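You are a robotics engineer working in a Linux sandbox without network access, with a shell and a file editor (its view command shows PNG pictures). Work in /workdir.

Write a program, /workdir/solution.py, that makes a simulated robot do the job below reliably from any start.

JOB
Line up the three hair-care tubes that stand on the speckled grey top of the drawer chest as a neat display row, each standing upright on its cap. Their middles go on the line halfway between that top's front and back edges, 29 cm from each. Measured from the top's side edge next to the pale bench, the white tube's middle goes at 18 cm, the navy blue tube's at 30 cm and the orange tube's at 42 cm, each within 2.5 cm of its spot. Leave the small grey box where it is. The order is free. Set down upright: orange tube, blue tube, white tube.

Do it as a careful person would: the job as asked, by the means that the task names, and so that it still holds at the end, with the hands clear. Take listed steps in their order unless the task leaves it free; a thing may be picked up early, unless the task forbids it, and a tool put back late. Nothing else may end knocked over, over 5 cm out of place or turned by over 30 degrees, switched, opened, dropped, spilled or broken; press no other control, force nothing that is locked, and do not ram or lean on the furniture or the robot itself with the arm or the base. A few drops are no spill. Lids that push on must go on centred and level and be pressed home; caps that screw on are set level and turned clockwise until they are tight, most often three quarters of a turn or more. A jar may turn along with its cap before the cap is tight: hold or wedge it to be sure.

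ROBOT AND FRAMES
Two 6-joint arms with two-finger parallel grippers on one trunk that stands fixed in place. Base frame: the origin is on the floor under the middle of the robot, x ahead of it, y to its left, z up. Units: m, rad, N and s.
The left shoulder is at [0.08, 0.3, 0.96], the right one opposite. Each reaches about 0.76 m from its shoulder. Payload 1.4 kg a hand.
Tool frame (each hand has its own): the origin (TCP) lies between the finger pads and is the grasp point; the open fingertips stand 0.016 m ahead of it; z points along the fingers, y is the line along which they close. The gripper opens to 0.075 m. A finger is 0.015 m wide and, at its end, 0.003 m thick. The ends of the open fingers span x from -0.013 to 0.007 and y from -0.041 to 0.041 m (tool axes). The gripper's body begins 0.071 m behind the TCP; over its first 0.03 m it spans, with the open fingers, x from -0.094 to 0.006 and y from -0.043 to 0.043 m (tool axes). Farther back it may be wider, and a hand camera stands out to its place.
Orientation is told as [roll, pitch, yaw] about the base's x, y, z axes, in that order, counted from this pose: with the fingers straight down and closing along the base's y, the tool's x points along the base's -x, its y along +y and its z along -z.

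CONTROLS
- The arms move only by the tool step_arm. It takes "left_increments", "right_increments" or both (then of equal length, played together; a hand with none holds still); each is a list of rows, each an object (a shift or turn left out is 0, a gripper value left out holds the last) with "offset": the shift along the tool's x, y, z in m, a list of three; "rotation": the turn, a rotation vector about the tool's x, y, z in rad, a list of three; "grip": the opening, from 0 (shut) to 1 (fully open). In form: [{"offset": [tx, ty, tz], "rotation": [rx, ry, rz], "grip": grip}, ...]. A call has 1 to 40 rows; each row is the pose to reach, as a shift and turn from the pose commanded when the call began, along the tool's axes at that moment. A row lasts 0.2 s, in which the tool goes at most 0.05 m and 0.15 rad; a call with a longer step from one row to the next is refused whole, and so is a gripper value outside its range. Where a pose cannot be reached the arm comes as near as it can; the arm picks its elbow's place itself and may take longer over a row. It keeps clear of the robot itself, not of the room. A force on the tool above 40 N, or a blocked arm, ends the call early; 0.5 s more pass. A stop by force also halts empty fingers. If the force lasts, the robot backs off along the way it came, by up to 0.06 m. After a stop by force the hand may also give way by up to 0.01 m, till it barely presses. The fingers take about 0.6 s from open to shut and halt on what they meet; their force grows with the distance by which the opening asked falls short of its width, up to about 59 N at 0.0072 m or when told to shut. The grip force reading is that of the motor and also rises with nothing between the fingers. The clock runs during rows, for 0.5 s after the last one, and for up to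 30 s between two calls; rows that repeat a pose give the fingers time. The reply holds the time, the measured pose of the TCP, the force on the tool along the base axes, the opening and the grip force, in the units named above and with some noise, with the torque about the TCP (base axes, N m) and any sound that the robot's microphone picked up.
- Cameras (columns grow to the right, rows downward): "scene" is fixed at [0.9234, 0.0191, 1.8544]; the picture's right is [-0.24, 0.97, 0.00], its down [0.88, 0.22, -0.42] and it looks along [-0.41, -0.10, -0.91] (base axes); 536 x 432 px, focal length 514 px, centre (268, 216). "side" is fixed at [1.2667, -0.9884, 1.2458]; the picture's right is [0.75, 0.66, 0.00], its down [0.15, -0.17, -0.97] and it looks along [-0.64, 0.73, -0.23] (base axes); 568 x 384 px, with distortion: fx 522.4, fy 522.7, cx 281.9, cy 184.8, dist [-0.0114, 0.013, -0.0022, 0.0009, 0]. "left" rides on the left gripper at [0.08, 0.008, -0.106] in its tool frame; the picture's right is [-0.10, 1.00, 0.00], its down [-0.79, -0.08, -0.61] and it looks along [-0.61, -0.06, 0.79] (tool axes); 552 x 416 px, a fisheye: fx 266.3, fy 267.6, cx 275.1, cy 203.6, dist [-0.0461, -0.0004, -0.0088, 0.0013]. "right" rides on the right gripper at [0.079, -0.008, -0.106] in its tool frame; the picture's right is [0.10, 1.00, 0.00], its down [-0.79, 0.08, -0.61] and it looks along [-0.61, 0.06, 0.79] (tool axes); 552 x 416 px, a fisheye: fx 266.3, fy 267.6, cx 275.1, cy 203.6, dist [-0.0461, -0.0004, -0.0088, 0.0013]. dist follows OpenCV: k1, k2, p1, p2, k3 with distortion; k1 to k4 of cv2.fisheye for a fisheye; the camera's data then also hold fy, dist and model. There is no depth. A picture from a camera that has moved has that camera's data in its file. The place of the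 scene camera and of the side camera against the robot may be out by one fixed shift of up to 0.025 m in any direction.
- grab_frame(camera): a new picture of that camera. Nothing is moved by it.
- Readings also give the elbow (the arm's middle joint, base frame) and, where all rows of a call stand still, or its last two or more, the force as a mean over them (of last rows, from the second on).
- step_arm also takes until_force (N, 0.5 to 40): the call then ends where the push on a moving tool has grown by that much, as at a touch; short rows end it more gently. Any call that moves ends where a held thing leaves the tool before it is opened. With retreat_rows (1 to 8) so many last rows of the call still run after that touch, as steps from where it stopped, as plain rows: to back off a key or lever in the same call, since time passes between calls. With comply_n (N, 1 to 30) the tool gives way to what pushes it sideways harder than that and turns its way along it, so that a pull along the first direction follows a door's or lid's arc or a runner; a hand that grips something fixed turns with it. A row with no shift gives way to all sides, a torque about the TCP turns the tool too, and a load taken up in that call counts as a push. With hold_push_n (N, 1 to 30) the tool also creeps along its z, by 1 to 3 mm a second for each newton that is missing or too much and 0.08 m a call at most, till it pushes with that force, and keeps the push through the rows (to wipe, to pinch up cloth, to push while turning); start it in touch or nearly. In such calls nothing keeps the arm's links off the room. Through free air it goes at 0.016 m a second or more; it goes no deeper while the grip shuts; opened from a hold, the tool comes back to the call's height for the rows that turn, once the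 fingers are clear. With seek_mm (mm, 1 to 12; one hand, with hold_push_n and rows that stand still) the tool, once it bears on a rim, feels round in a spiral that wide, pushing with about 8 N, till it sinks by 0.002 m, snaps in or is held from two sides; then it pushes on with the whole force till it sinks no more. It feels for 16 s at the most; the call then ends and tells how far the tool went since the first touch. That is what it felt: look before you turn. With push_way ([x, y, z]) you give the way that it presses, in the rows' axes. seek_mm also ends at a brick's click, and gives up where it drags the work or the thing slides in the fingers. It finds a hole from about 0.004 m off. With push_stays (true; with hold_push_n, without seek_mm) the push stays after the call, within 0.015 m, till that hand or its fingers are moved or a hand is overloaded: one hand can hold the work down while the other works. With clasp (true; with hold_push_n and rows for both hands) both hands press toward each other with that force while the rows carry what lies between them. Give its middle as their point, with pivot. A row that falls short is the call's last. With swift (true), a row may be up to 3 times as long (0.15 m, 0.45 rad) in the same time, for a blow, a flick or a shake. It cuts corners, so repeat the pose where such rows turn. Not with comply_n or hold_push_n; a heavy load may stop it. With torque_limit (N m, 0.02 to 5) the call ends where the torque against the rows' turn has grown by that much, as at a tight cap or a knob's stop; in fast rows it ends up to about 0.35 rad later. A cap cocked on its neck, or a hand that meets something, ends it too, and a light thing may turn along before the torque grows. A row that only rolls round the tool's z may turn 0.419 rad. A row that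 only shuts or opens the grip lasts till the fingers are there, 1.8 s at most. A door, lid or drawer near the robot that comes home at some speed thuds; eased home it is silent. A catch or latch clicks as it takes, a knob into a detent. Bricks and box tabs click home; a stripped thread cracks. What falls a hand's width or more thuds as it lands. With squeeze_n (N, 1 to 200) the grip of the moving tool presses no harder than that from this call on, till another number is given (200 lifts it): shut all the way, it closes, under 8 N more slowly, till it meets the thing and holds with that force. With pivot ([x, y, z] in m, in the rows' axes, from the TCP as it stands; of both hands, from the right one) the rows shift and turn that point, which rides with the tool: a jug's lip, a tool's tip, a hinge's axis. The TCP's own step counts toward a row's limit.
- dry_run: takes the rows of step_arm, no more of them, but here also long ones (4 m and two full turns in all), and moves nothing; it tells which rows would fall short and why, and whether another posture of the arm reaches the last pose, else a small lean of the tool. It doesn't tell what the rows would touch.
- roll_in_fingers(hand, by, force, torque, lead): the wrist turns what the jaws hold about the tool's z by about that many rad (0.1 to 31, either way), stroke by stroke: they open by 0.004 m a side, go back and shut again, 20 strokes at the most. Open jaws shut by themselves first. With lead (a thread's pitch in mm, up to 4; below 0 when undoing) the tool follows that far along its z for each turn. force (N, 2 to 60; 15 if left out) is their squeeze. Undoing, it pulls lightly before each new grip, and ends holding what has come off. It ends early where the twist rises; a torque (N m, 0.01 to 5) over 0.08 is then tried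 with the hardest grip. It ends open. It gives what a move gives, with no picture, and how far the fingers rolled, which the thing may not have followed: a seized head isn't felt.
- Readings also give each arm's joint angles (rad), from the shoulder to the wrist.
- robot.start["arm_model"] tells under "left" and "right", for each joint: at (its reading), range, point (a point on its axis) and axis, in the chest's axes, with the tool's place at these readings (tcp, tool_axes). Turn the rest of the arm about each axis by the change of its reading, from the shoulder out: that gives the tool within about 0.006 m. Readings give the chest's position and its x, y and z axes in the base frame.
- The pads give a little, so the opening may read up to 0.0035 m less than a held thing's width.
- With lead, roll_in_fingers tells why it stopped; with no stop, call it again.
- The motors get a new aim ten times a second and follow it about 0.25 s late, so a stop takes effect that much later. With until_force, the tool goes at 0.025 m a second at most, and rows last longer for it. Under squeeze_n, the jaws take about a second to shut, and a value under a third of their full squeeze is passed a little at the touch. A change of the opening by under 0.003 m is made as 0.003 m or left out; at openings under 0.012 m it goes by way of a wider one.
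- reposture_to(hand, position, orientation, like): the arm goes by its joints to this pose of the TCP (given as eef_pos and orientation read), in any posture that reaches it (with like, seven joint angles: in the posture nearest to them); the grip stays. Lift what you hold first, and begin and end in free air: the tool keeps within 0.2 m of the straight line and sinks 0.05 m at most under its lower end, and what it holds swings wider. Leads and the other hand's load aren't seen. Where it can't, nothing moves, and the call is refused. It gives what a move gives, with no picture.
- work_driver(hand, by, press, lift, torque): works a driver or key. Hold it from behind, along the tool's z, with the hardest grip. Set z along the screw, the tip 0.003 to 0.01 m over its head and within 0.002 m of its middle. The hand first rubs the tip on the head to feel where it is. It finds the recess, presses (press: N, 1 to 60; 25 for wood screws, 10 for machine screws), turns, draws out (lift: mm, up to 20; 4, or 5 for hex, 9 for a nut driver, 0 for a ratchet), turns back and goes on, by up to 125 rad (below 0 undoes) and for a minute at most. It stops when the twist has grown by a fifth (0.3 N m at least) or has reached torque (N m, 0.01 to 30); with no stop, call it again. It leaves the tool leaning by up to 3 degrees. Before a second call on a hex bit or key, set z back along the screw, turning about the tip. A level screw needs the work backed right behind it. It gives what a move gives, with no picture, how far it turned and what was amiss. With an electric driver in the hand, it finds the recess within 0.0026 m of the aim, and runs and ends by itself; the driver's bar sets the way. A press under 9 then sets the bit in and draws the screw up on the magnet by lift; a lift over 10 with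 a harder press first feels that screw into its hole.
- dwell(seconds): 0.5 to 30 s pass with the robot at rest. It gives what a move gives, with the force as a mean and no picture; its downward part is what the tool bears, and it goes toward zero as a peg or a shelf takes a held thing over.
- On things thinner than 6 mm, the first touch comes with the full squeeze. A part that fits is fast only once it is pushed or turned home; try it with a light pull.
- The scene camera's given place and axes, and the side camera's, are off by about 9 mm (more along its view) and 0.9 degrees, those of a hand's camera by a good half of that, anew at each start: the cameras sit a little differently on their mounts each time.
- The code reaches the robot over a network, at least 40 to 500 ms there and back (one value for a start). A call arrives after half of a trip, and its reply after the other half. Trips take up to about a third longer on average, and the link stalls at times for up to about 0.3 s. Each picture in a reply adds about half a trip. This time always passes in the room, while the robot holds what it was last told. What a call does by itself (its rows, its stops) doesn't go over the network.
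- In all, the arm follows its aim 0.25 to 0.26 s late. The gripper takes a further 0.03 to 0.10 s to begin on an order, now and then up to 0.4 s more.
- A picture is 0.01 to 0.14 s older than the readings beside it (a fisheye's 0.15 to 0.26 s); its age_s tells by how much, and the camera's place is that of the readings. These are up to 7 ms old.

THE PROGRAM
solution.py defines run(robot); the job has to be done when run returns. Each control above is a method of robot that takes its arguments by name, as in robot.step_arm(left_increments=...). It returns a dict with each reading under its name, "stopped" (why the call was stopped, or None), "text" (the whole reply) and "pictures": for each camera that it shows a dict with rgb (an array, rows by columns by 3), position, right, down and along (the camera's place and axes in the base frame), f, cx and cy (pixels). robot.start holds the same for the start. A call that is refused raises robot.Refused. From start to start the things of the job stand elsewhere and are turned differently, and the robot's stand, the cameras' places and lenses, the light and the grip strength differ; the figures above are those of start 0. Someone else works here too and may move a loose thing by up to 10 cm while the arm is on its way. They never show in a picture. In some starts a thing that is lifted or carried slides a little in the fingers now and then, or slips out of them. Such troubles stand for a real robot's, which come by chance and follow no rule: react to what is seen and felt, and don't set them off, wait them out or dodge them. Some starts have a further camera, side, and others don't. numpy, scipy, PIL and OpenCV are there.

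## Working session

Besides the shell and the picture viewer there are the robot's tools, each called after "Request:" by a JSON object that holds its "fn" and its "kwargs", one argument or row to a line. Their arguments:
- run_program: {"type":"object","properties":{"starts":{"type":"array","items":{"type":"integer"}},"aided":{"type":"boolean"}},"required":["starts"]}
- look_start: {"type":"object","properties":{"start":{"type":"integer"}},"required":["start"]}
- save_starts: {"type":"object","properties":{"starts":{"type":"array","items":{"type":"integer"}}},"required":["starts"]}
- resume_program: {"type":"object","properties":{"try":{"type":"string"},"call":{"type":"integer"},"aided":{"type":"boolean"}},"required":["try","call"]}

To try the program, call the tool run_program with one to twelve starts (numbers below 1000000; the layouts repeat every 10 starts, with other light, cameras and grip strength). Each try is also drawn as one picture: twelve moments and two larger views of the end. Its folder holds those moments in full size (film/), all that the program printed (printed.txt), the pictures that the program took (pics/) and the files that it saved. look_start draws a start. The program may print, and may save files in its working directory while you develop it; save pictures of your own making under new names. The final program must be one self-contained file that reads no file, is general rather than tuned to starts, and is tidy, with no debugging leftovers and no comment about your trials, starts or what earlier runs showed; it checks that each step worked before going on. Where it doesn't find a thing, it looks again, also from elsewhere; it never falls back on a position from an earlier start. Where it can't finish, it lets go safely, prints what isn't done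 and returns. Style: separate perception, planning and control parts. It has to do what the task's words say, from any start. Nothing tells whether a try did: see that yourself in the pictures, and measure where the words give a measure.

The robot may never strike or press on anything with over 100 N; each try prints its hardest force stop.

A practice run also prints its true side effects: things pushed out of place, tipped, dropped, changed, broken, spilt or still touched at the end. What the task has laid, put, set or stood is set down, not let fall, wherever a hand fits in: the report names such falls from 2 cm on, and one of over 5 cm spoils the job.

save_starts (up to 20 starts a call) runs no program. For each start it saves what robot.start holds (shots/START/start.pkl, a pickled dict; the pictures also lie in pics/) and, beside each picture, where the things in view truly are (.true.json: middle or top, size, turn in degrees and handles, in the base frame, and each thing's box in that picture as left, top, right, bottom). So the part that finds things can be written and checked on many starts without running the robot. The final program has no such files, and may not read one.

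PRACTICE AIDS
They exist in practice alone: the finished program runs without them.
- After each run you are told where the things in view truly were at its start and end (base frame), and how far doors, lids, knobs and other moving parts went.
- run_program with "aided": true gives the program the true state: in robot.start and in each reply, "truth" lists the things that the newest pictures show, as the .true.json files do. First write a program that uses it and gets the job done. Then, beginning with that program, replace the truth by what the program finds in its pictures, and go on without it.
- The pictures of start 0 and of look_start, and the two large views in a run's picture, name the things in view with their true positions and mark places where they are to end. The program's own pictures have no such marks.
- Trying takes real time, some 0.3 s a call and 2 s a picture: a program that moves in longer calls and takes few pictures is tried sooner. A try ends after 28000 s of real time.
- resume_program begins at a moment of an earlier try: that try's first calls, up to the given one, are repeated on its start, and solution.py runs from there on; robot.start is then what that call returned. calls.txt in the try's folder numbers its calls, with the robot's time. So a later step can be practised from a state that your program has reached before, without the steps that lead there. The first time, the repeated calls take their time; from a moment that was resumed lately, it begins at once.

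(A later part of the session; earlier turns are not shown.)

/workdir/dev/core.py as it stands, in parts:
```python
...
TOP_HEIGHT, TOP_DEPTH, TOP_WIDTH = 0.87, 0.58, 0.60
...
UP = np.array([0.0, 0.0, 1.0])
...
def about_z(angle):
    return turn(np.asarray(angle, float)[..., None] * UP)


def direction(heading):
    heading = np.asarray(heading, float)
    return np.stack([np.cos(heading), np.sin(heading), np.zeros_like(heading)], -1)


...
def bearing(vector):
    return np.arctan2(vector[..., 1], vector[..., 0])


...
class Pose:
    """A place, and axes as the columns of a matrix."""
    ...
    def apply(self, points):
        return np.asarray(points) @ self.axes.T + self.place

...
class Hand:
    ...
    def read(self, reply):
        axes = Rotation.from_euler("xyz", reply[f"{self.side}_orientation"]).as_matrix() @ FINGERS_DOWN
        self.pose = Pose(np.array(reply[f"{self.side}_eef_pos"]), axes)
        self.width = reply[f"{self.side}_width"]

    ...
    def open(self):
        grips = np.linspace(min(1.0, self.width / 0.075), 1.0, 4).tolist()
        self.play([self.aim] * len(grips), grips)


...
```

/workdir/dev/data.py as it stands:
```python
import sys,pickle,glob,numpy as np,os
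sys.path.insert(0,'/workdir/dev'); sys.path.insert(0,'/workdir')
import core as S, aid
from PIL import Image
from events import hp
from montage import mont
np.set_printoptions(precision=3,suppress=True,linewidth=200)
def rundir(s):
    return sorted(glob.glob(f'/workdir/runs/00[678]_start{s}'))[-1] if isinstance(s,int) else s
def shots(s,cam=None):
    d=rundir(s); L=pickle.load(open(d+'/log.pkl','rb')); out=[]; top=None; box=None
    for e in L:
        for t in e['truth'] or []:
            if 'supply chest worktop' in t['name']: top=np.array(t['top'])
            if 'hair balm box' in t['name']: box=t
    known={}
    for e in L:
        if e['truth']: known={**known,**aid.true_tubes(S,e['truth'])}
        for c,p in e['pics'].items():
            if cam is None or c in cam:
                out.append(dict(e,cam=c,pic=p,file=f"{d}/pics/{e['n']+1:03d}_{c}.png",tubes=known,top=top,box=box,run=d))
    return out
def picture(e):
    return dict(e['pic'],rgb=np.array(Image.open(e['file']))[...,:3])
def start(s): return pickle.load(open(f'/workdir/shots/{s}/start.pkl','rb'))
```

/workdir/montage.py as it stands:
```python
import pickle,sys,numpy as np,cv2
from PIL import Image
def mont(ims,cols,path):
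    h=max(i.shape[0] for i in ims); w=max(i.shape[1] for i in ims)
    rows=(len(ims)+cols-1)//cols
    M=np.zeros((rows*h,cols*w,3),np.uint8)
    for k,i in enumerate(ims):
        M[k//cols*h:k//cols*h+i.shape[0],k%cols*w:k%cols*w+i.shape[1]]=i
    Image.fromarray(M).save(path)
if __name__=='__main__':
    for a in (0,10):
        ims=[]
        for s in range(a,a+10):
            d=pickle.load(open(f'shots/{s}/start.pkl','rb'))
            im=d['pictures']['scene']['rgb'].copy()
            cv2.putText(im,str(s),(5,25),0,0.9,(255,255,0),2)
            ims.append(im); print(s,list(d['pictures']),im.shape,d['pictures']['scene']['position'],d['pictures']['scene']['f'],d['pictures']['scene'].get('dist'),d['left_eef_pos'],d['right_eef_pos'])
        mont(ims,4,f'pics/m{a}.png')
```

View /workdir/pics/a.png

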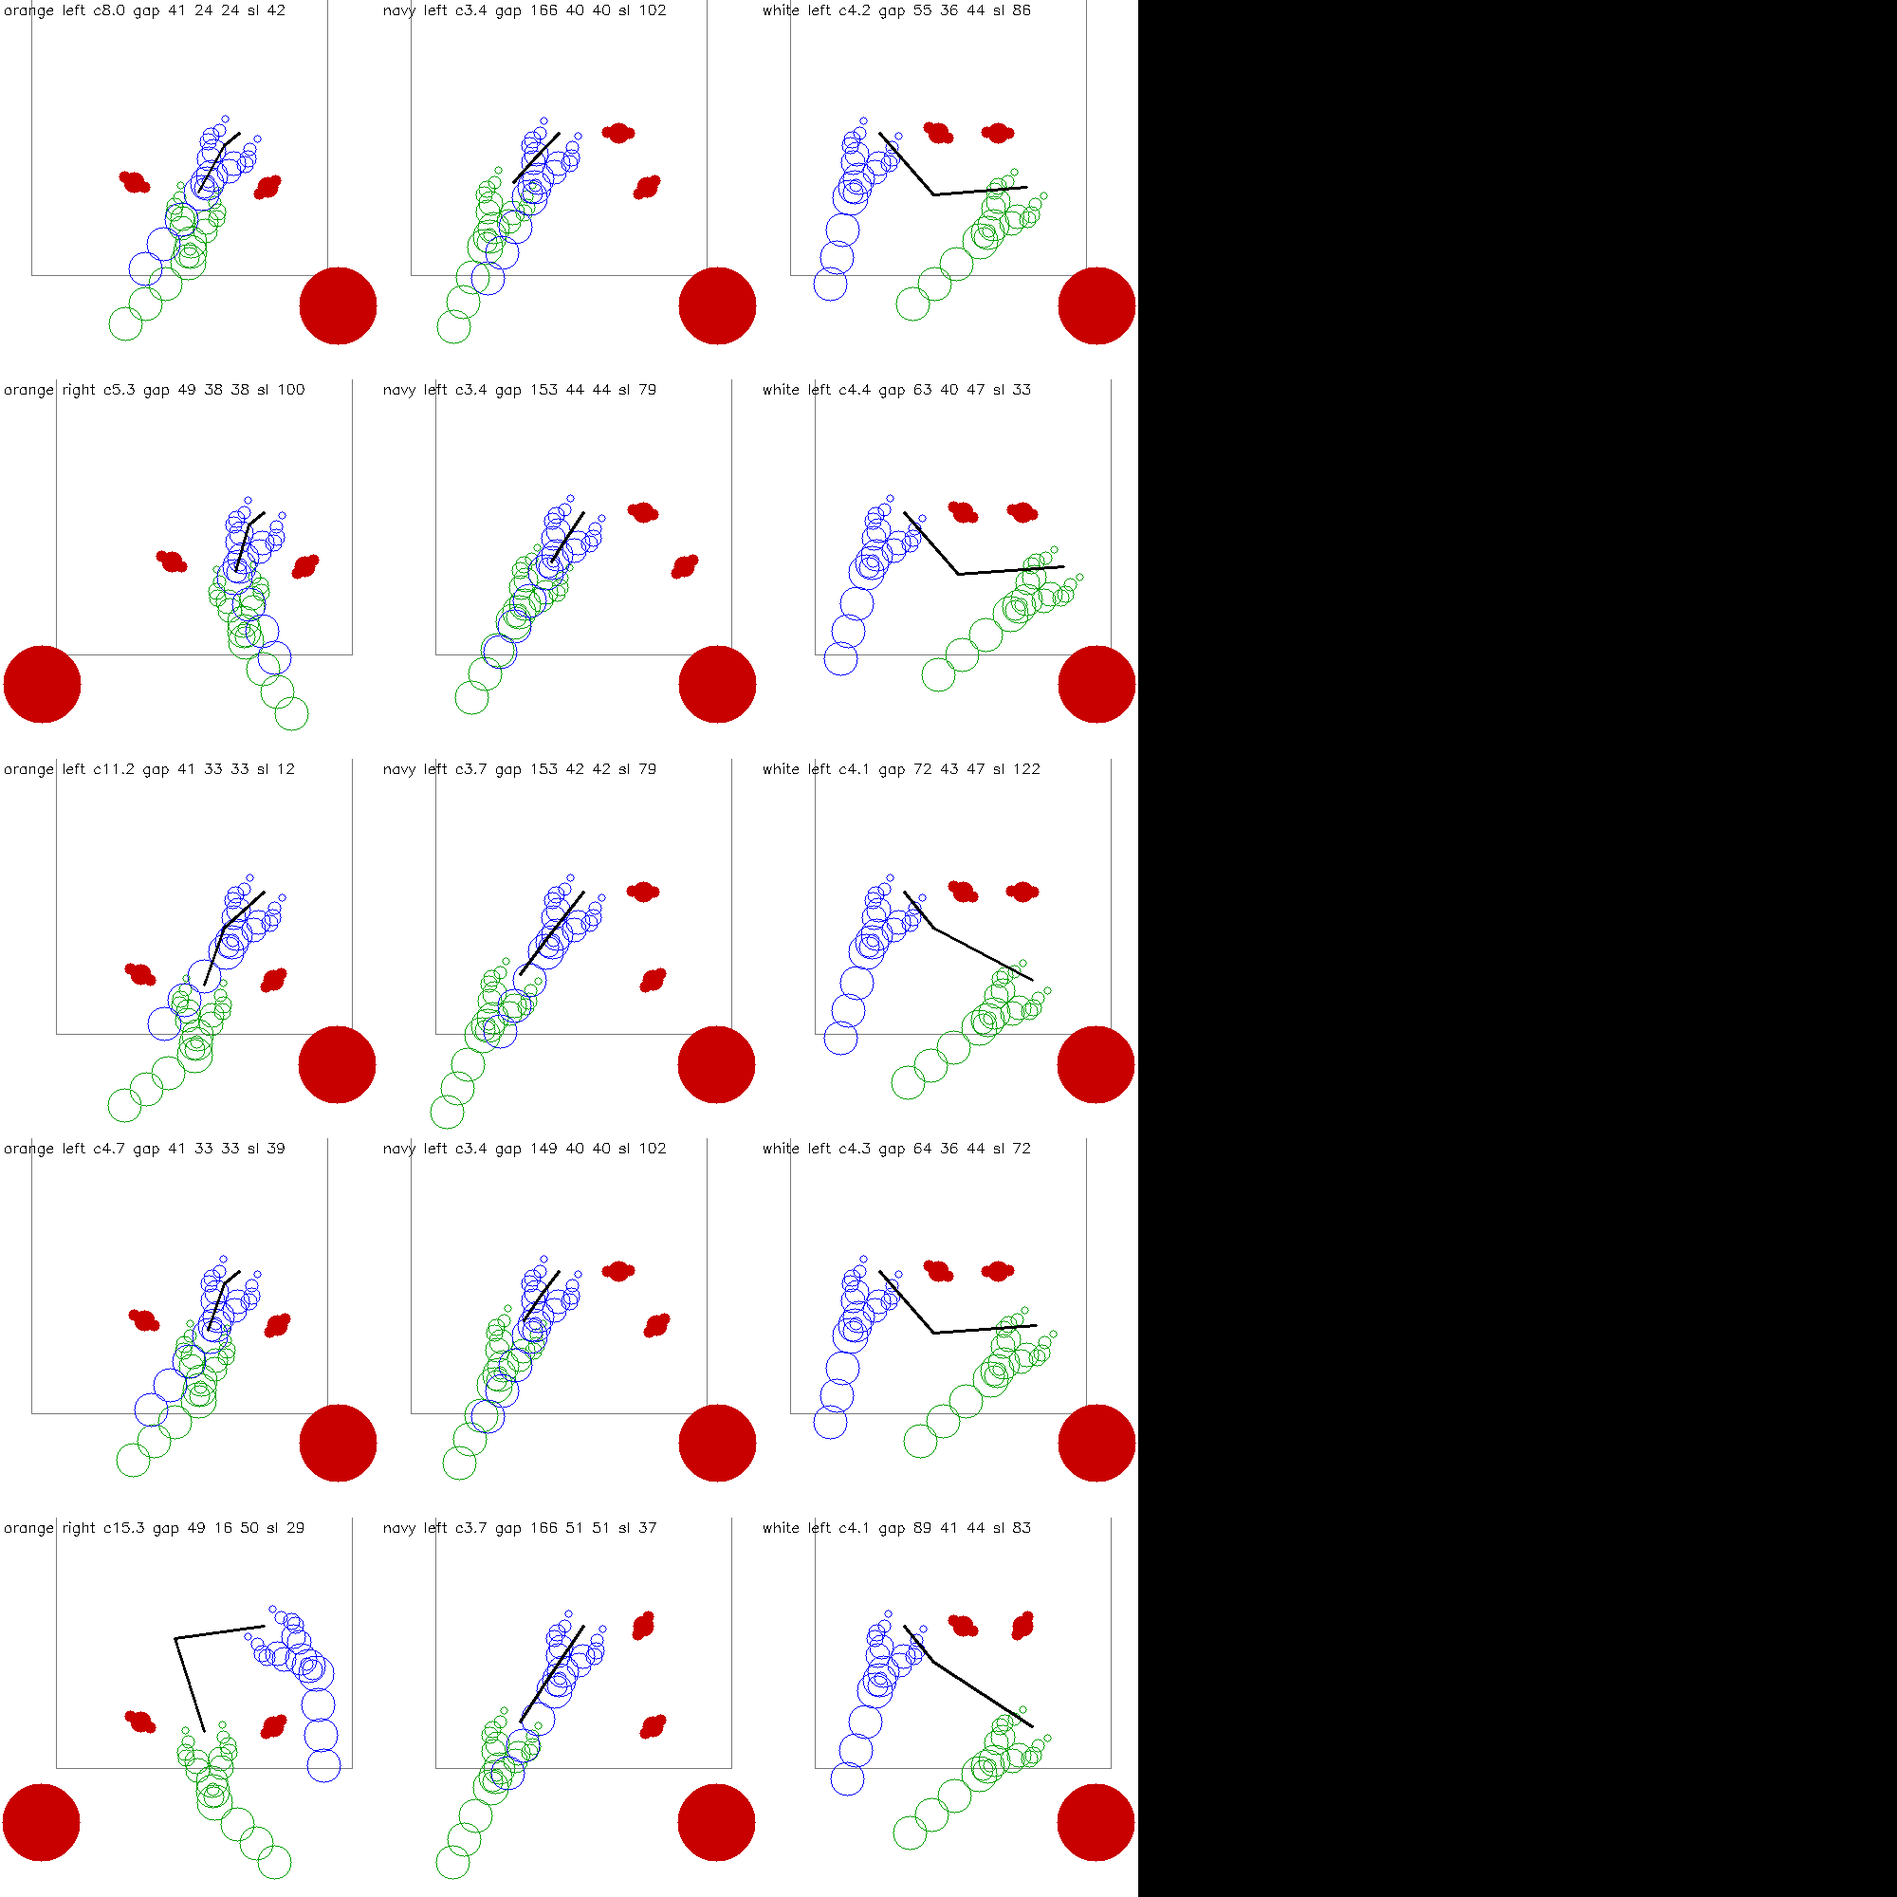

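```bash
cd /workdir && ls runs/007_start3/pics/*.png | xargs -n1 basename | tr '\n' ' '; grep grab runs/007_start3/calls.txt | cut -d' ' -f1 | tr '\n' ' '; cat runs/007_start3/pics/01*right.json | head -c 600
```

```text
000_left.png 000_right.png 000_scene.png 000_side.png 006_scene.png 009_scene.png 011_scene.png 012_right.png 014_right.png 019_right.png 021_right.png 022_scene.png 032_right.png 033_scene.png 036_right.png 041_scene.png 044_scene.png 046_scene.png 047_left.png 049_left.png 054_left.png 056_left.png 057_scene.png 063_left.png 064_scene.png 067_left.png 072_scene.png 074_scene.png 076_scene.png 077_left.png 079_left.png 084_left.png 088_left.png 089_scene.png 097_left.png 098_scene.png 101_left.png 106_scene.png 108_scene.png 5 7 9 10 12 16 18 19 27 28 31 35 38 40 41 43 47 49 50 55 56 59 63 65 67 68 70 74 77 78 85 86 89 93 95 {"position": [0.2032, -0.1024, 0.9248], "right": [-0.3045, 0.9488, -0.085], "down": [-0.3172, -0.0169, 0.9482], "along": [0.8982, 0.3157, 0.3062], "f": 266.3, "cx": 275.1, "cy": 203.6, "fy": 267.6, "dist": [-0.0461, -0.0004, -0.0088, 0.0013], "model": "fisheye", "age_s": 0.19}{"position": [0.2651, -0.0862, 0.9199], "right": [-0.3032, 0.9487, -0.0901], "down": [-0.3067, -0.0077, 0.9518], "along": [0.9022, 0.3162, 0.2933], "f": 266.3, "cx": 275.1, "cy": 203.6, "fy": 267.6, "dist": [-0.0461, -0.0004, -0.0088, 0.0013], "model": "fisheye", "age_s": 0.167}{"position": [0.3098, -0.073, 0.9211], "righ
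```

```bash
cd /workdir && python3 - <<'E'
p='dev/data.py'; s=open(p).read()
s=s.replace("    known={}\n","    known={}; files=iter(sorted(f for f in glob.glob(d+'/pics/*.png') if '/000_' not in f))\n")
s=s.replace("""            if cam is None""","""            f=next(files); assert f.endswith(c+'.png')
            if cam is None""").replace("""f"{d}/pics/{e['n']+1:03d}_{c}.png\"""","f")
open(p,'w').write(s)
import sys; sys.path.insert(0,'dev')
from data import *
ims=[]
for s,ks in ((3,(0,1,3)),(6,(12,13,15)),(14,(6,7,9))):
    E=shots(s,('left','right'))
    ims+=[picture(E[k])['rgb'] for k in ks]
mont(ims,3,'pics/a.png'); print('ok')
E
```

```text
ok
```

View /workdir/pics/a.png

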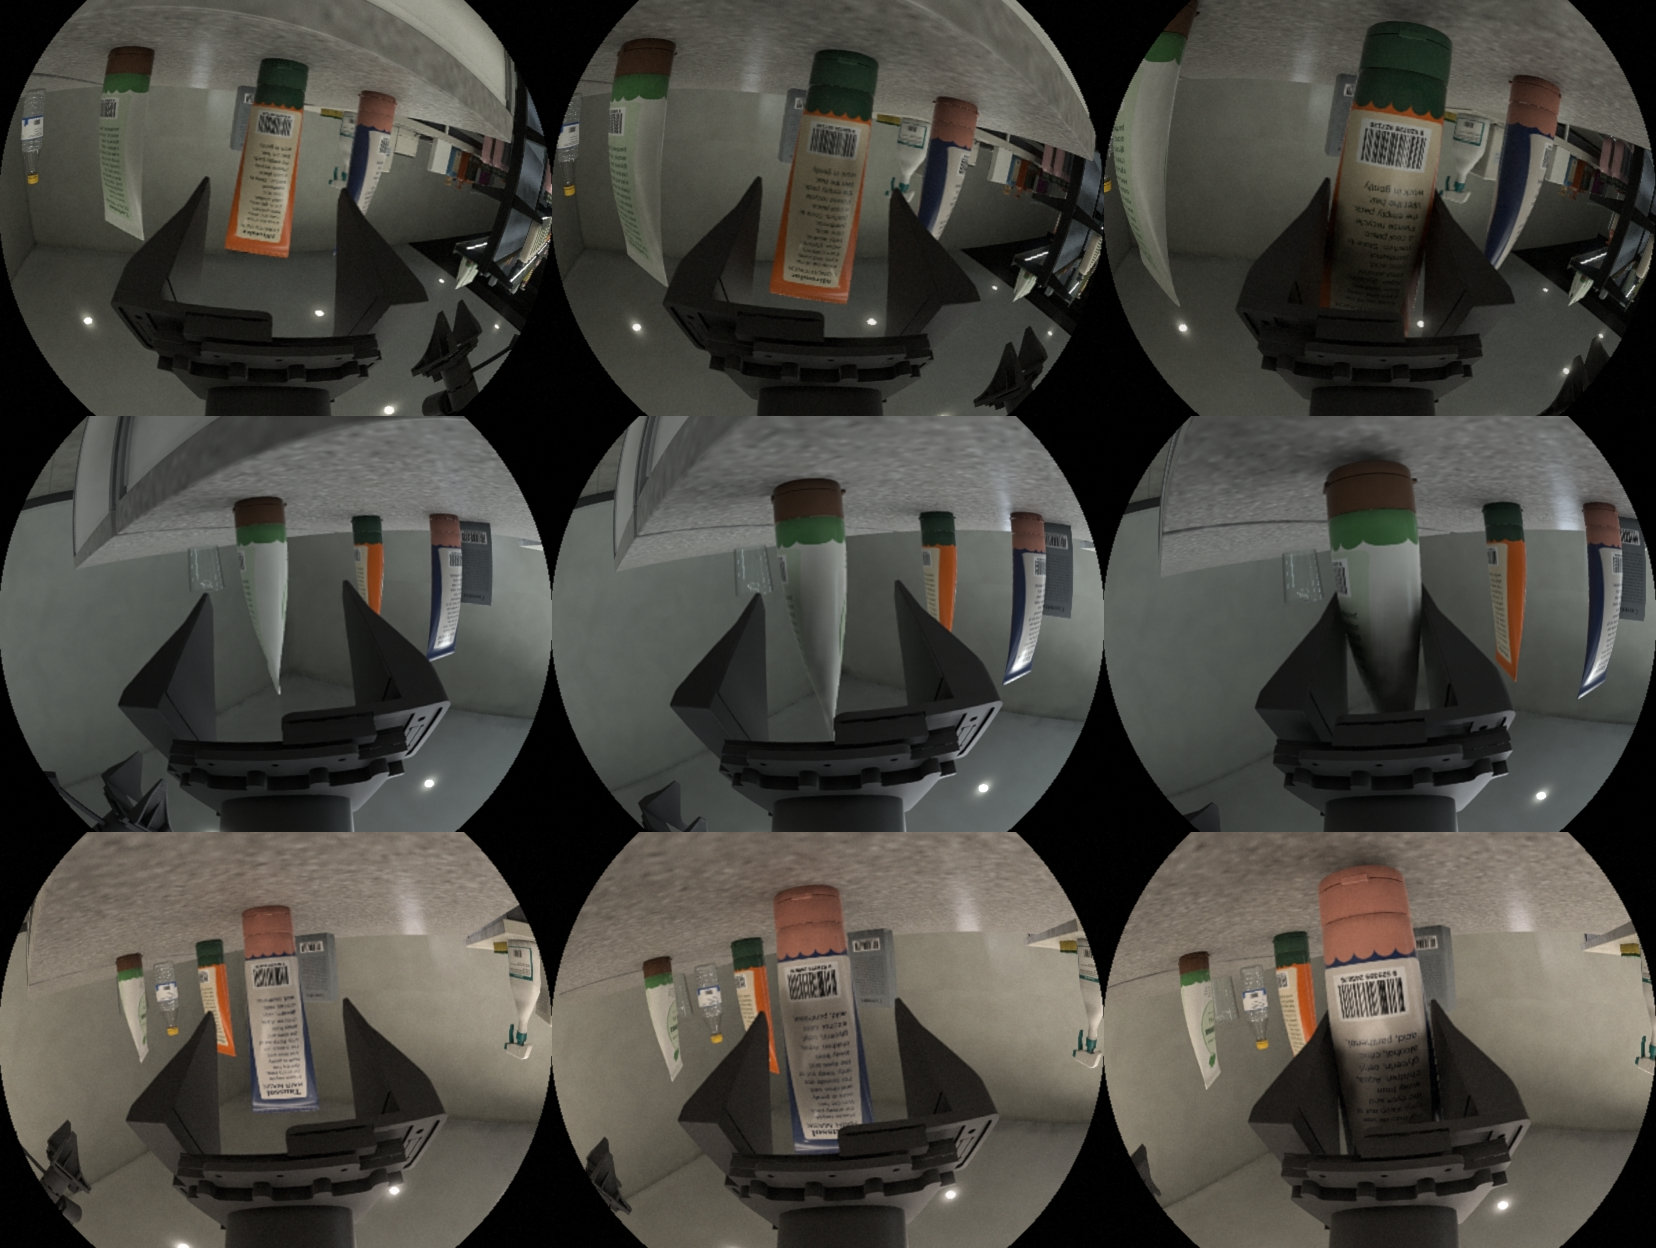

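```bash
cd /workdir && cat > src/b1_camera.py <<'E'

# ----------------------------------------------------------------------------------------------------------
# Perception
# ----------------------------------------------------------------------------------------------------------


class View:
    """One picture with its lens and the camera's pose."""

    def __init__(self, picture):
        self.rgb = picture["rgb"].astype(np.float32)
        self.pose = Pose(np.array(picture["position"]), Rotation.from_matrix(
            np.array([picture["right"], picture["down"], picture["along"]]).T).as_matrix())
        self.focal = np.array([picture["f"], picture.get("fy", picture["f"])])
        self.centre = np.array([picture["cx"], picture["cy"]]) - 0.5
        self.fisheye = picture.get("model") == "fisheye"
        self.dist = np.array(picture.get("dist", np.zeros(5)))
        self.size = np.array(self.rgb.shape[1::-1])

    def project(self, points):
        """Columns and rows of points."""
        local = (points - self.pose.place) @ self.pose.axes
        flat, depth = local[..., :2], local[..., 2]
        if self.fisheye:
            radius = np.maximum(np.hypot(flat[..., 0], flat[..., 1]), 1e-9)
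            angle = np.arctan2(radius, depth)
            scale = angle * np.polyval(np.r_[self.dist[::-1], 1.0], angle**2) / radius
        else:
            scale = 1 / np.maximum(depth, 1e-3)
            square = np.minimum((flat**2).sum(-1) * scale**2, 2.0)
            scale = scale * np.polyval(np.r_[self.dist[[4, 1, 0]], 1.0], square)
        return flat * scale[..., None] * self.focal + self.centre

    def shows(self, pixels, margin=2):
        return ((pixels >= margin) & (pixels <= self.size - 1 - margin)).all(-1)


def sample(image, pixels):
    """An image's values at pixels of any shape; zero outside of it."""
    grid = pixels.reshape(pixels.shape[0], -1, 2).astype(np.float32)
    values = cv2.remap(image, grid, None, cv2.INTER_LINEAR, borderMode=cv2.BORDER_CONSTANT)
    return values.reshape(pixels.shape[:-1] + image.shape[2:])


def blur(image, sigma):
    return cv2.GaussianBlur(image, (0, 0), sigma)
E
cat > build.sh <<'E'
#!/bin/sh
cd /workdir && cat src/a_head.py src/b*.py src/c_plan.py src/d*.py > dev/core.py
E
chmod +x build.sh; ./build.sh
python3 - <<'E'
import sys; sys.path.insert(0,'dev')
from data import *
import cv2
ims=[]
for s in (0,1,4,6,8,9,13,16):
    e=shots(s,('scene',))[0]; v=S.View(picture(e))
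    g=np.mgrid[1.1:.2:-.003,.62:-.62:-.003]; P=np.dstack([g[0],g[1],np.full(g[0].shape,.87)]); px=v.project(P)
    L=np.log(v.rgb.mean(-1)+8)
    d=S.blur(L,.8)-S.blur(L,2.0)
    t=cv2.medianBlur(np.clip(np.abs(d)*4000,0,255).astype(np.uint8),9)
    ims.append(np.clip(S.sample(v.rgb,px)*1.3,0,255).astype(np.uint8)); ims.append(np.dstack([np.clip(S.sample(t.astype(np.float32),px)*3,0,255).astype(np.uint8)]*3))
mont(ims,4,'pics/a.png')
E
```

```text
(no output)
```

View /workdir/pics/a.png

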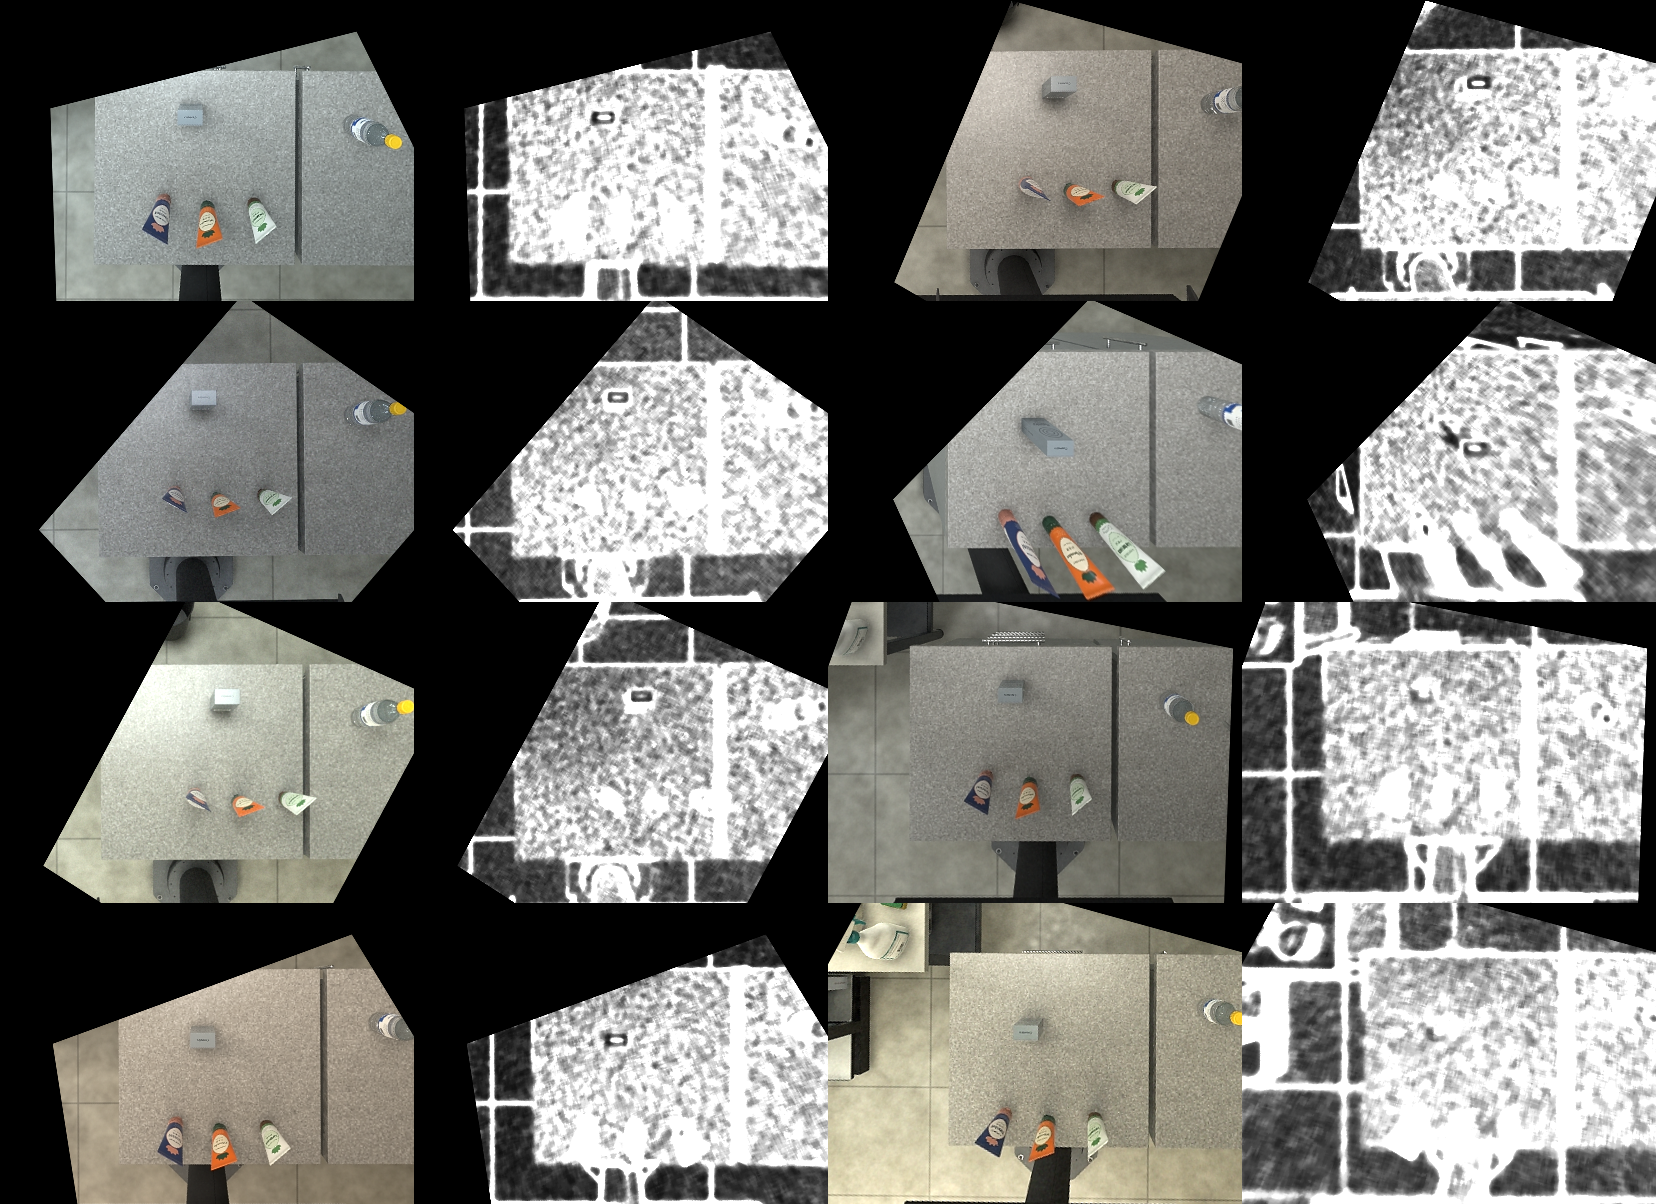

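```bash
cd /workdir && cat >> src/b1_camera.py <<'E'


def climb(score, start, spread, rounds=14, count=96):
    """The parameters with the best score near a start, by a shrinking random search, and that score."""
    random = np.random.default_rng(0)
    spread = np.asarray(spread, float)
    mean, cover = np.zeros(len(spread)), np.eye(len(spread))
    for _ in range(rounds):
        tries = mean + random.standard_normal((count, len(spread))) @ np.linalg.cholesky(cover).T
        tries[0] = mean
        best = tries[np.argsort(-score(start + tries * spread))[:count // 8]]
        cover = 0.25 * cover + 0.75 * (best - mean).T @ (best - mean) / len(best)
        mean = best.mean(0)
    found = start + mean * spread
    return found, float(score(found[None])[0])
E
cat > src/b2_top.py <<'E'


# The top: its edges are where the speckle ends. Only the change of brightness along an edge counts as
# speckle, so that straight lines beside it do not.

def outline_top(view, grey):
    """Rough x, y and yaw of the speckled rectangle before the robot, from a bird's-eye view."""
    cell, best = 0.004, (-np.inf, None)
    grid = np.moveaxis(np.mgrid[-0.62:0.62:cell, -0.62:0.62:cell, :1], 0, -1)[:, :, 0]
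    for yaw in np.radians(np.arange(-45, 45, 2.5)):
        places = Pose(np.array([0.62, 0.0, TOP_HEIGHT]), about_z(yaw)).apply(grid)
        pixels = view.project(places)
        light, shown = sample(grey, pixels), view.shows(pixels).astype(np.uint8)
        total = np.zeros_like(light)
        for flip in np.asarray, np.transpose:
            rough = np.log(cv2.blur(np.abs(np.diff(flip(light), axis=1, append=0)), (11, 3)) + 0.2)
            known = cv2.erode(flip(shown), np.ones((9, 13)), borderValue=0)
            for way in -1, 1:
                step = known * np.clip(np.roll(rough, 2 * way, 0) - np.roll(rough, -2 * way, 0), -0.3, 0.8)
                line = cv2.dilate(cv2.blur(step, (int(TOP_DEPTH / cell), 1), borderType=cv2.BORDER_CONSTANT), np.ones((3, 1)))
                total += flip(np.roll(line, -way * round((TOP_DEPTH + TOP_WIDTH) / 4 / cell), 0))
        total[np.abs(grid).max(-1) > 0.3] = -np.inf
        k = np.unravel_index(total.argmax(), total.shape)
        best = max(best, (total[k], (*places[k][:2], TOP_HEIGHT, yaw)))
    return np.array(best[1])


def edge_strips(view, grey, tops, offsets):
    """Brightness on lines beside the four edges of tops (x, y, z, yaw): by top, edge, offset, piece and place."""
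    outward = direction(np.radians([0, 90, 180, 270]))[:, None, None, None]
    half = np.array([TOP_DEPTH, TOP_WIDTH, TOP_DEPTH, TOP_WIDTH])[:, None, None, None, None] / 2
    along = np.linspace(-0.28, 0.28, 160).reshape(10, 16, 1)
    local = outward * (half + np.reshape(offsets, (-1, 1, 1, 1))) + np.cross(UP, outward) * along
    pixels = view.project(tops[:, None, :3] + local.reshape(-1, 3) @ np.swapaxes(about_z(tops[:, 3]), 1, 2))
    shape = (len(tops),) + local.shape[:-1]
    return sample(grey, pixels).reshape(shape), view.shows(pixels).reshape(shape)


def roughness(strips):
    return np.log(np.abs(np.diff(strips, axis=-1)).mean((2, 4)) + 0.2)


def edge_evidence(view, grey, tops):
    strips, shown = edge_strips(view, grey, tops, [-0.0055, -0.002, 0.002, 0.0055])
    speckle = np.clip(roughness(strips[:, :, :2]) - roughness(strips[:, :, 2:]), -0.5, 1.0)
    light = np.log(strips.mean(-1) + 8)
    step = np.sqrt(np.abs(light[:, :, 1] - light[:, :, 2]) + 0.01) - 0.1
    return ((speckle + 2.5 * step) * shown.all((2, 4))).mean(-1)


def find_top(view):
    """The top's pose, with y toward the side on which no other speckled top adjoins; None if it is not clear."""
    grey = blur(view.rgb.mean(-1), 0.7)
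    rough = outline_top(view, grey)
    fits = []
    for quarter in 0.0, np.pi / 2:
        start = rough + [0, 0, 0, quarter]
        strips, shown = edge_strips(view, grey, start[None], np.r_[-0.06:-0.02:0.01, 0.05:0.09:0.01])
        beyond = (roughness(strips[:, :, 4:]) - roughness(strips[:, :, :4]))[0]
        weight = shown.all((2, 4))[0]
        likeness = (weight * (0.45 - np.minimum(np.abs(beyond), 0.9))).sum(-1)
        fits += [(likeness[1], start + [0, 0, 0, np.pi]), (likeness[3], start)]
    start = max(fits, key=lambda fit: fit[0])[1]
    top, _ = climb(lambda tops: edge_evidence(view, grey, tops).sum(-1) - 0.05 * ((tops[:, 2] - TOP_HEIGHT) / 0.02)**2,
                   start, [0.008, 0.008, 0.015, 0.015], count=64)
    evidence = edge_evidence(view, grey, top[None])[0]
    find_top.debug = evidence, [round(fit[0], 1) for fit in fits]
    if min(evidence[::2].sum(), evidence[1::2].sum()) < 0.35:
        return None
    return Pose(top[:3], about_z(top[3]))
E
./build.sh; cat > dev/t_top.py <<'E'
from data import *
import cv2,time
ims=[]
for s in range(20):
    E=shots(s,('scene',)); e=E[0]; v=S.View(picture(e)); t=time.time(); top=S.find_top(v); dt=time.time()-t
    dbg=S.find_top.debug
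    top2=S.find_top(S.View(picture(E[-1])))
    print(s,round(dt,1),None if top is None else (np.round((top.place-e['top'])*1e3),round(np.degrees(S.bearing(top.axes[:,0])),1),np.round((top2.place-top.place)*1e3)),*dbg)
E
python3 dev/t_top.py
```

```text
0 0.7 (array([-135.,   17.,    4.]), np.float64(-0.4), array([-2., -0., -3.])) [0.212 1.035 2.969 2.182] [np.float32(-2.5), np.float32(3.1), np.float32(-2.3), np.float32(1.5)]
1 0.7 (array([33., -6., 25.]), np.float64(0.2), array([ 0.,  0., -1.])) [1.249 0.589 1.911 1.903] [np.float32(-0.1), np.float32(1.8), np.float32(-1.8), np.float32(-1.5)]
2 0.7 (array([-168.,    5.,   18.]), np.float64(-0.3), array([ -2., -15., -15.])) [0.181 0.768 2.95  1.771] [np.float32(-2.3), np.float32(3.7), np.float32(-1.4), np.float32(3.3)]
3 0.7 (array([ 9., -5., 32.]), np.float64(-0.3), array([-0., -0., -0.])) [1.369 0.729 1.178 2.202] [np.float32(-1.1), np.float32(3.6), np.float32(-0.8), np.float32(-1.8)]
4 0.7 (array([ 4.,  8., -5.]), np.float64(0.6), array([1., 1., 2.])) [0.85  0.307 1.278 2.357] [np.float32(-0.6), np.float32(2.1), np.float32(-1.0), np.float32(-1.2)]
5 0.7 (array([-6., 26., 25.]), np.float64(-1.2), array([ 0., -0., -0.])) [1.806 1.3   1.291 2.568] [np.float32(-2.8), np.float32(3.2), np.float32(-3.2), np.float32(0.0)]
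6 0.7 (array([-146.,  -21.,    2.]), np.float64(90.1), array([135.,  16.,   6.])) [0.078 1.697 1.224 0.152] [np.float32(-1.0), np.float32(0.8), np.float32(-3.3), np.float32(1.5)]
7 0.7 (array([12.,  6., 13.]), np.float64(-0.5), array([-124.,    1.,   -3.])) [1.266 1.267 1.134 2.381] [np.float32(-2.7), np.float32(3.0), np.float32(-3.0), np.float32(0.0)]
8 0.7 (array([ 1., -4., 10.]), np.float64(0.1), array([-0.,  0.,  1.])) [1.068 0.357 1.419 1.897] [np.float32(-0.1), np.float32(1.7), np.float32(-0.3), np.float32(-0.7)]
9 0.7 (array([ 9.,  2., 12.]), np.float64(-0.2), array([ 0., -0., -0.])) [1.587 0.986 1.237 2.37 ] [np.float32(-2.8), np.float32(3.6), np.float32(-2.4), np.float32(-2.0)]
10 0.7 (array([ 1., -1., 25.]), np.float64(0.0), array([ 1., -0.,  0.])) [1.141 0.341 1.656 2.15 ] [np.float32(-0.6), np.float32(2.3), np.float32(-1.1), np.float32(-2.0)]
11 0.7 (array([ -7., -11.,  -1.]), np.float64(0.3), array([-0.,  0.,  0.])) [0.986 0.631 1.615 2.185] [np.float32(-1.0), np.float32(2.3), np.float32(-0.6), np.float32(-1.1)]
12 0.7 (array([-136.,   -5.,    9.]), np.float64(90.1), array([-31., -15., -41.])) [0.405 2.824 1.986 0.391] [np.float32(-2.8), np.float32(2.8), np.float32(-1.7), np.float32(3.6)]
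13 0.7 (array([-126.,   -7.,   12.]), np.float64(0.2), array([-0.,  0.,  0.])) [0.188 0.921 2.839 2.132] [np.float32(-2.8), np.float32(2.7), np.float32(-2.4), np.float32(1.3)]
14 0.7 (array([-24.,   1.,   3.]), np.float64(-1.1), array([11., 10., 21.])) [0.188 0.129 1.114 2.314] [np.float32(-0.1), np.float32(2.2), np.float32(-2.8), np.float32(-0.6)]
15 0.7 (array([-129.,  -15.,   15.]), np.float64(0.3), array([ 1., -0.,  2.])) [0.083 1.029 2.657 1.912] [np.float32(-2.4), np.float32(3.5), np.float32(-0.6), np.float32(2.8)]
16 0.7 (array([-11., -12.,   1.]), np.float64(-0.5), array([-0.,  0., -0.])) [1.244 1.078 0.725 2.322] [np.float32(-1.3), np.float32(2.7), np.float32(-3.0), np.float32(-1.6)]
17 0.7 (array([-120.,  -18.,   28.]), np.float64(0.9), array([ -9.,  -5., -14.])) [0.193 0.87  2.449 1.847] [np.float32(-3.0), np.float32(3.5), np.float32(-0.0), np.float32(2.0)]
18 0.7 (array([2., 7., 5.]), np.float64(0.6), array([0., 1., 1.])) [1.343 0.092 1.67  1.893] [np.float32(0.0), np.float32(1.6), np.float32(-0.9), np.float32(-1.6)]
19 0.7 (array([-30.,  -1.,  10.]), np.float64(-0.2), array([ 1., -0.,  0.])) [0.531 0.538 0.943 2.054] [np.float32(-1.1), np.float32(1.8), np.float32(-0.8), np.float32(0.0)]
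```

```bash
cd /workdir && cat > src/b2_top.py <<'E'


class TopFinder:
    """Finds the top's edges where its speckle ends. Only changes of brightness along an edge count as
    speckle, so that the edge itself and straight lines beside it do not."""
    CELL = 0.004
    AHEAD = np.array([0.62, 0.0, TOP_HEIGHT])

    def __init__(self, view):
        self.view = view
        self.light = blur(np.log(view.rgb.mean(-1) + 40), 0.7)
        light, shown = self.look(self.AHEAD + self.grid(0.2))
        self.grain = np.median(cv2.blur(np.abs(np.diff(light, append=0)), (11, 3))[shown])

    def grid(self, half):
        return np.moveaxis(np.mgrid[-half:half:self.CELL, -half:half:self.CELL, :1], 0, -1)[:, :, 0]

    def look(self, points):
        pixels = self.view.project(points)
        return sample(self.light, pixels), self.view.shows(pixels)

    def speckle(self, change):
        return np.clip(2.2 * change / self.grain - 0.75, 0.0, 1.0)

    def outline(self):
        """Rough x, y, z and yaw of the best speckled rectangle before the robot, from bird's-eye views."""
        grid, best = self.grid(0.62), (-np.inf, None)
        half = round((TOP_DEPTH + TOP_WIDTH) / 4 / self.CELL)
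        for yaw in np.radians(np.arange(-45, 45, 2.5)):
            places = Pose(self.AHEAD, about_z(yaw)).apply(grid)
            light, shown = self.look(places)
            total = np.zeros_like(light)
            for flip in np.asarray, np.transpose:
                speckle = self.speckle(cv2.blur(np.abs(np.diff(flip(light), append=0)), (11, 3)))
                known = cv2.erode(flip(shown).astype(np.uint8), np.ones((9, 13)), borderValue=0)
                total -= 4 * flip(cv2.blur(known * (1 - speckle), (2 * half, 2 * half)))
                for way in -1, 1:
                    step = known * (np.roll(speckle, 2 * way, 0) - np.roll(speckle, -2 * way, 0))
                    line = cv2.dilate(cv2.blur(step, (2 * half, 1)), np.ones((3, 1)))
                    total += flip(np.roll(line, -way * half, 0))
            total[np.abs(grid).max(-1) > 0.3] = -np.inf
            k = np.unravel_index(total.argmax(), total.shape)
            best = max(best, (total[k], (*places[k], yaw)))
        return np.array(best[1])

    def strips(self, tops, offsets):
        """Brightness, speckle and visibility on lines beside the edges of tops, by top, edge, offset and piece."""
        outward = direction(np.radians([0, 90, 180, 270]))[:, None, None, None]
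        half = np.array([TOP_DEPTH, TOP_WIDTH, TOP_DEPTH, TOP_WIDTH])[:, None, None, None, None] / 2
        along = np.arange(-70, 70).reshape(10, 14, 1) * self.CELL
        local = outward * (half + np.reshape(offsets, (-1, 1, 1, 1))) + np.cross(UP, outward) * along
        light, shown = self.look(tops[:, None, :3] + local.reshape(-1, 3) @ np.swapaxes(about_z(tops[:, 3]), 1, 2))
        light, shown = (values.reshape((len(tops),) + local.shape[:-1]) for values in (light, shown))
        return light.mean(-1), self.speckle(np.abs(np.diff(light)).mean(-1)), shown.all((2, 4))

    def evidence(self, tops):
        light, speckle, shown = self.strips(tops, [-0.005, -0.002, 0.002, 0.005])
        inside, outside = speckle[:, :, :2].mean(2), speckle[:, :, 2:].mean(2)
        step = np.sqrt(np.abs(light[:, :, 1] - light[:, :, 2]) + 0.01) - 0.1
        return ((inside - outside + 3 * step * speckle[:, :, 0]) * shown).mean(-1)

    def bench_side(self, top):
        """The quarter turns that bring y to the open side, across from the speckled top that adjoins."""
        _, speckle, shown = self.strips(top[None], np.linspace(0.05, 0.15, 8))
        adjoining = ((np.median(speckle, 2) - 0.5) * shown).sum(-1)[0]
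        self.debug = adjoining.round(1)
        return int(adjoining.argmax()) - 3

    def find(self):
        """The top's pose, with y toward the pale bench; None if its edges are not clear."""
        start = self.outline()
        start[3] += self.bench_side(start) * np.pi / 2
        top, _ = climb(lambda tops: self.evidence(tops).sum(-1) - 0.05 * ((tops[:, 2] - TOP_HEIGHT) / 0.02)**2,
                       start, [0.008, 0.008, 0.015, 0.015], count=64)
        evidence = self.evidence(top[None])[0]
        self.debug = self.debug, evidence.round(2), round(float(self.grain), 4)
        return Pose(top[:3], about_z(top[3])) if min(evidence[::2].sum(), evidence[1::2].sum()) > 0.35 else None
E
./build.sh; cat > dev/t_top.py <<'E'
from data import *
import cv2,time
ims=[]
for s in range(20):
    E=shots(s,('scene',)); e=E[0]; v=S.View(picture(e)); t=time.time(); F=S.TopFinder(v); top=F.find(); dt=time.time()-t
    o=[S.TopFinder(S.View(p)).find() for p in (picture(E[-1]),start(s)['pictures']['scene'])]
    print(s,round(dt,1),np.round((top.place-e['top'])*1e3),round(np.degrees(S.bearing(top.axes[:,0])),1),*[np.round((t.place-top.place)*1e3) for t in o],*F.debug)
    im=v.rgb.astype(np.uint8).copy(); c=v.project(top.apply([[-.29,-.3,0],[-.29,.3,0],[.29,.3,0],[.29,-.3,0]]))
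    g=F.grid(.34)[::-1,::-1]; g=np.dstack([cv2.resize(g[...,k],(340,340)) for k in range(3)]); im=np.clip(S.sample(v.rgb,v.project(top.apply(g)))*1.3,0,255).astype(np.uint8)
    for a in range(0,340,16):
        for x in (19,319): im[a:a+4,x]=(255,0,0)
        for y in (24,314): im[y,a:a+4]=(255,0,0)
    ims.append(im)
mont(ims,5,'pics/a.png')
E
python3 dev/t_top.py
```

```text
0 0.7 [-20.  17.   3.] -0.3 [1. 0. 2.] [0. 0. 1.] [ 0.   0.  -1.3  4.7] [0.52 0.9  0.91 2.33] 0.0329Traceback (most recent call last):
  File "/workdir/dev/t_top.py", line 7, in <module>
    print(s,round(dt,1),np.round((top.place-e['top'])*1e3),round(np.degrees(S.bearing(top.axes[:,0])),1),*[np.round((t.place-top.place)*1e3) for t in o],*F.debug)
                                  ^^^^^^^^^
AttributeError: 'NoneType' object has no attribute 'place'
```

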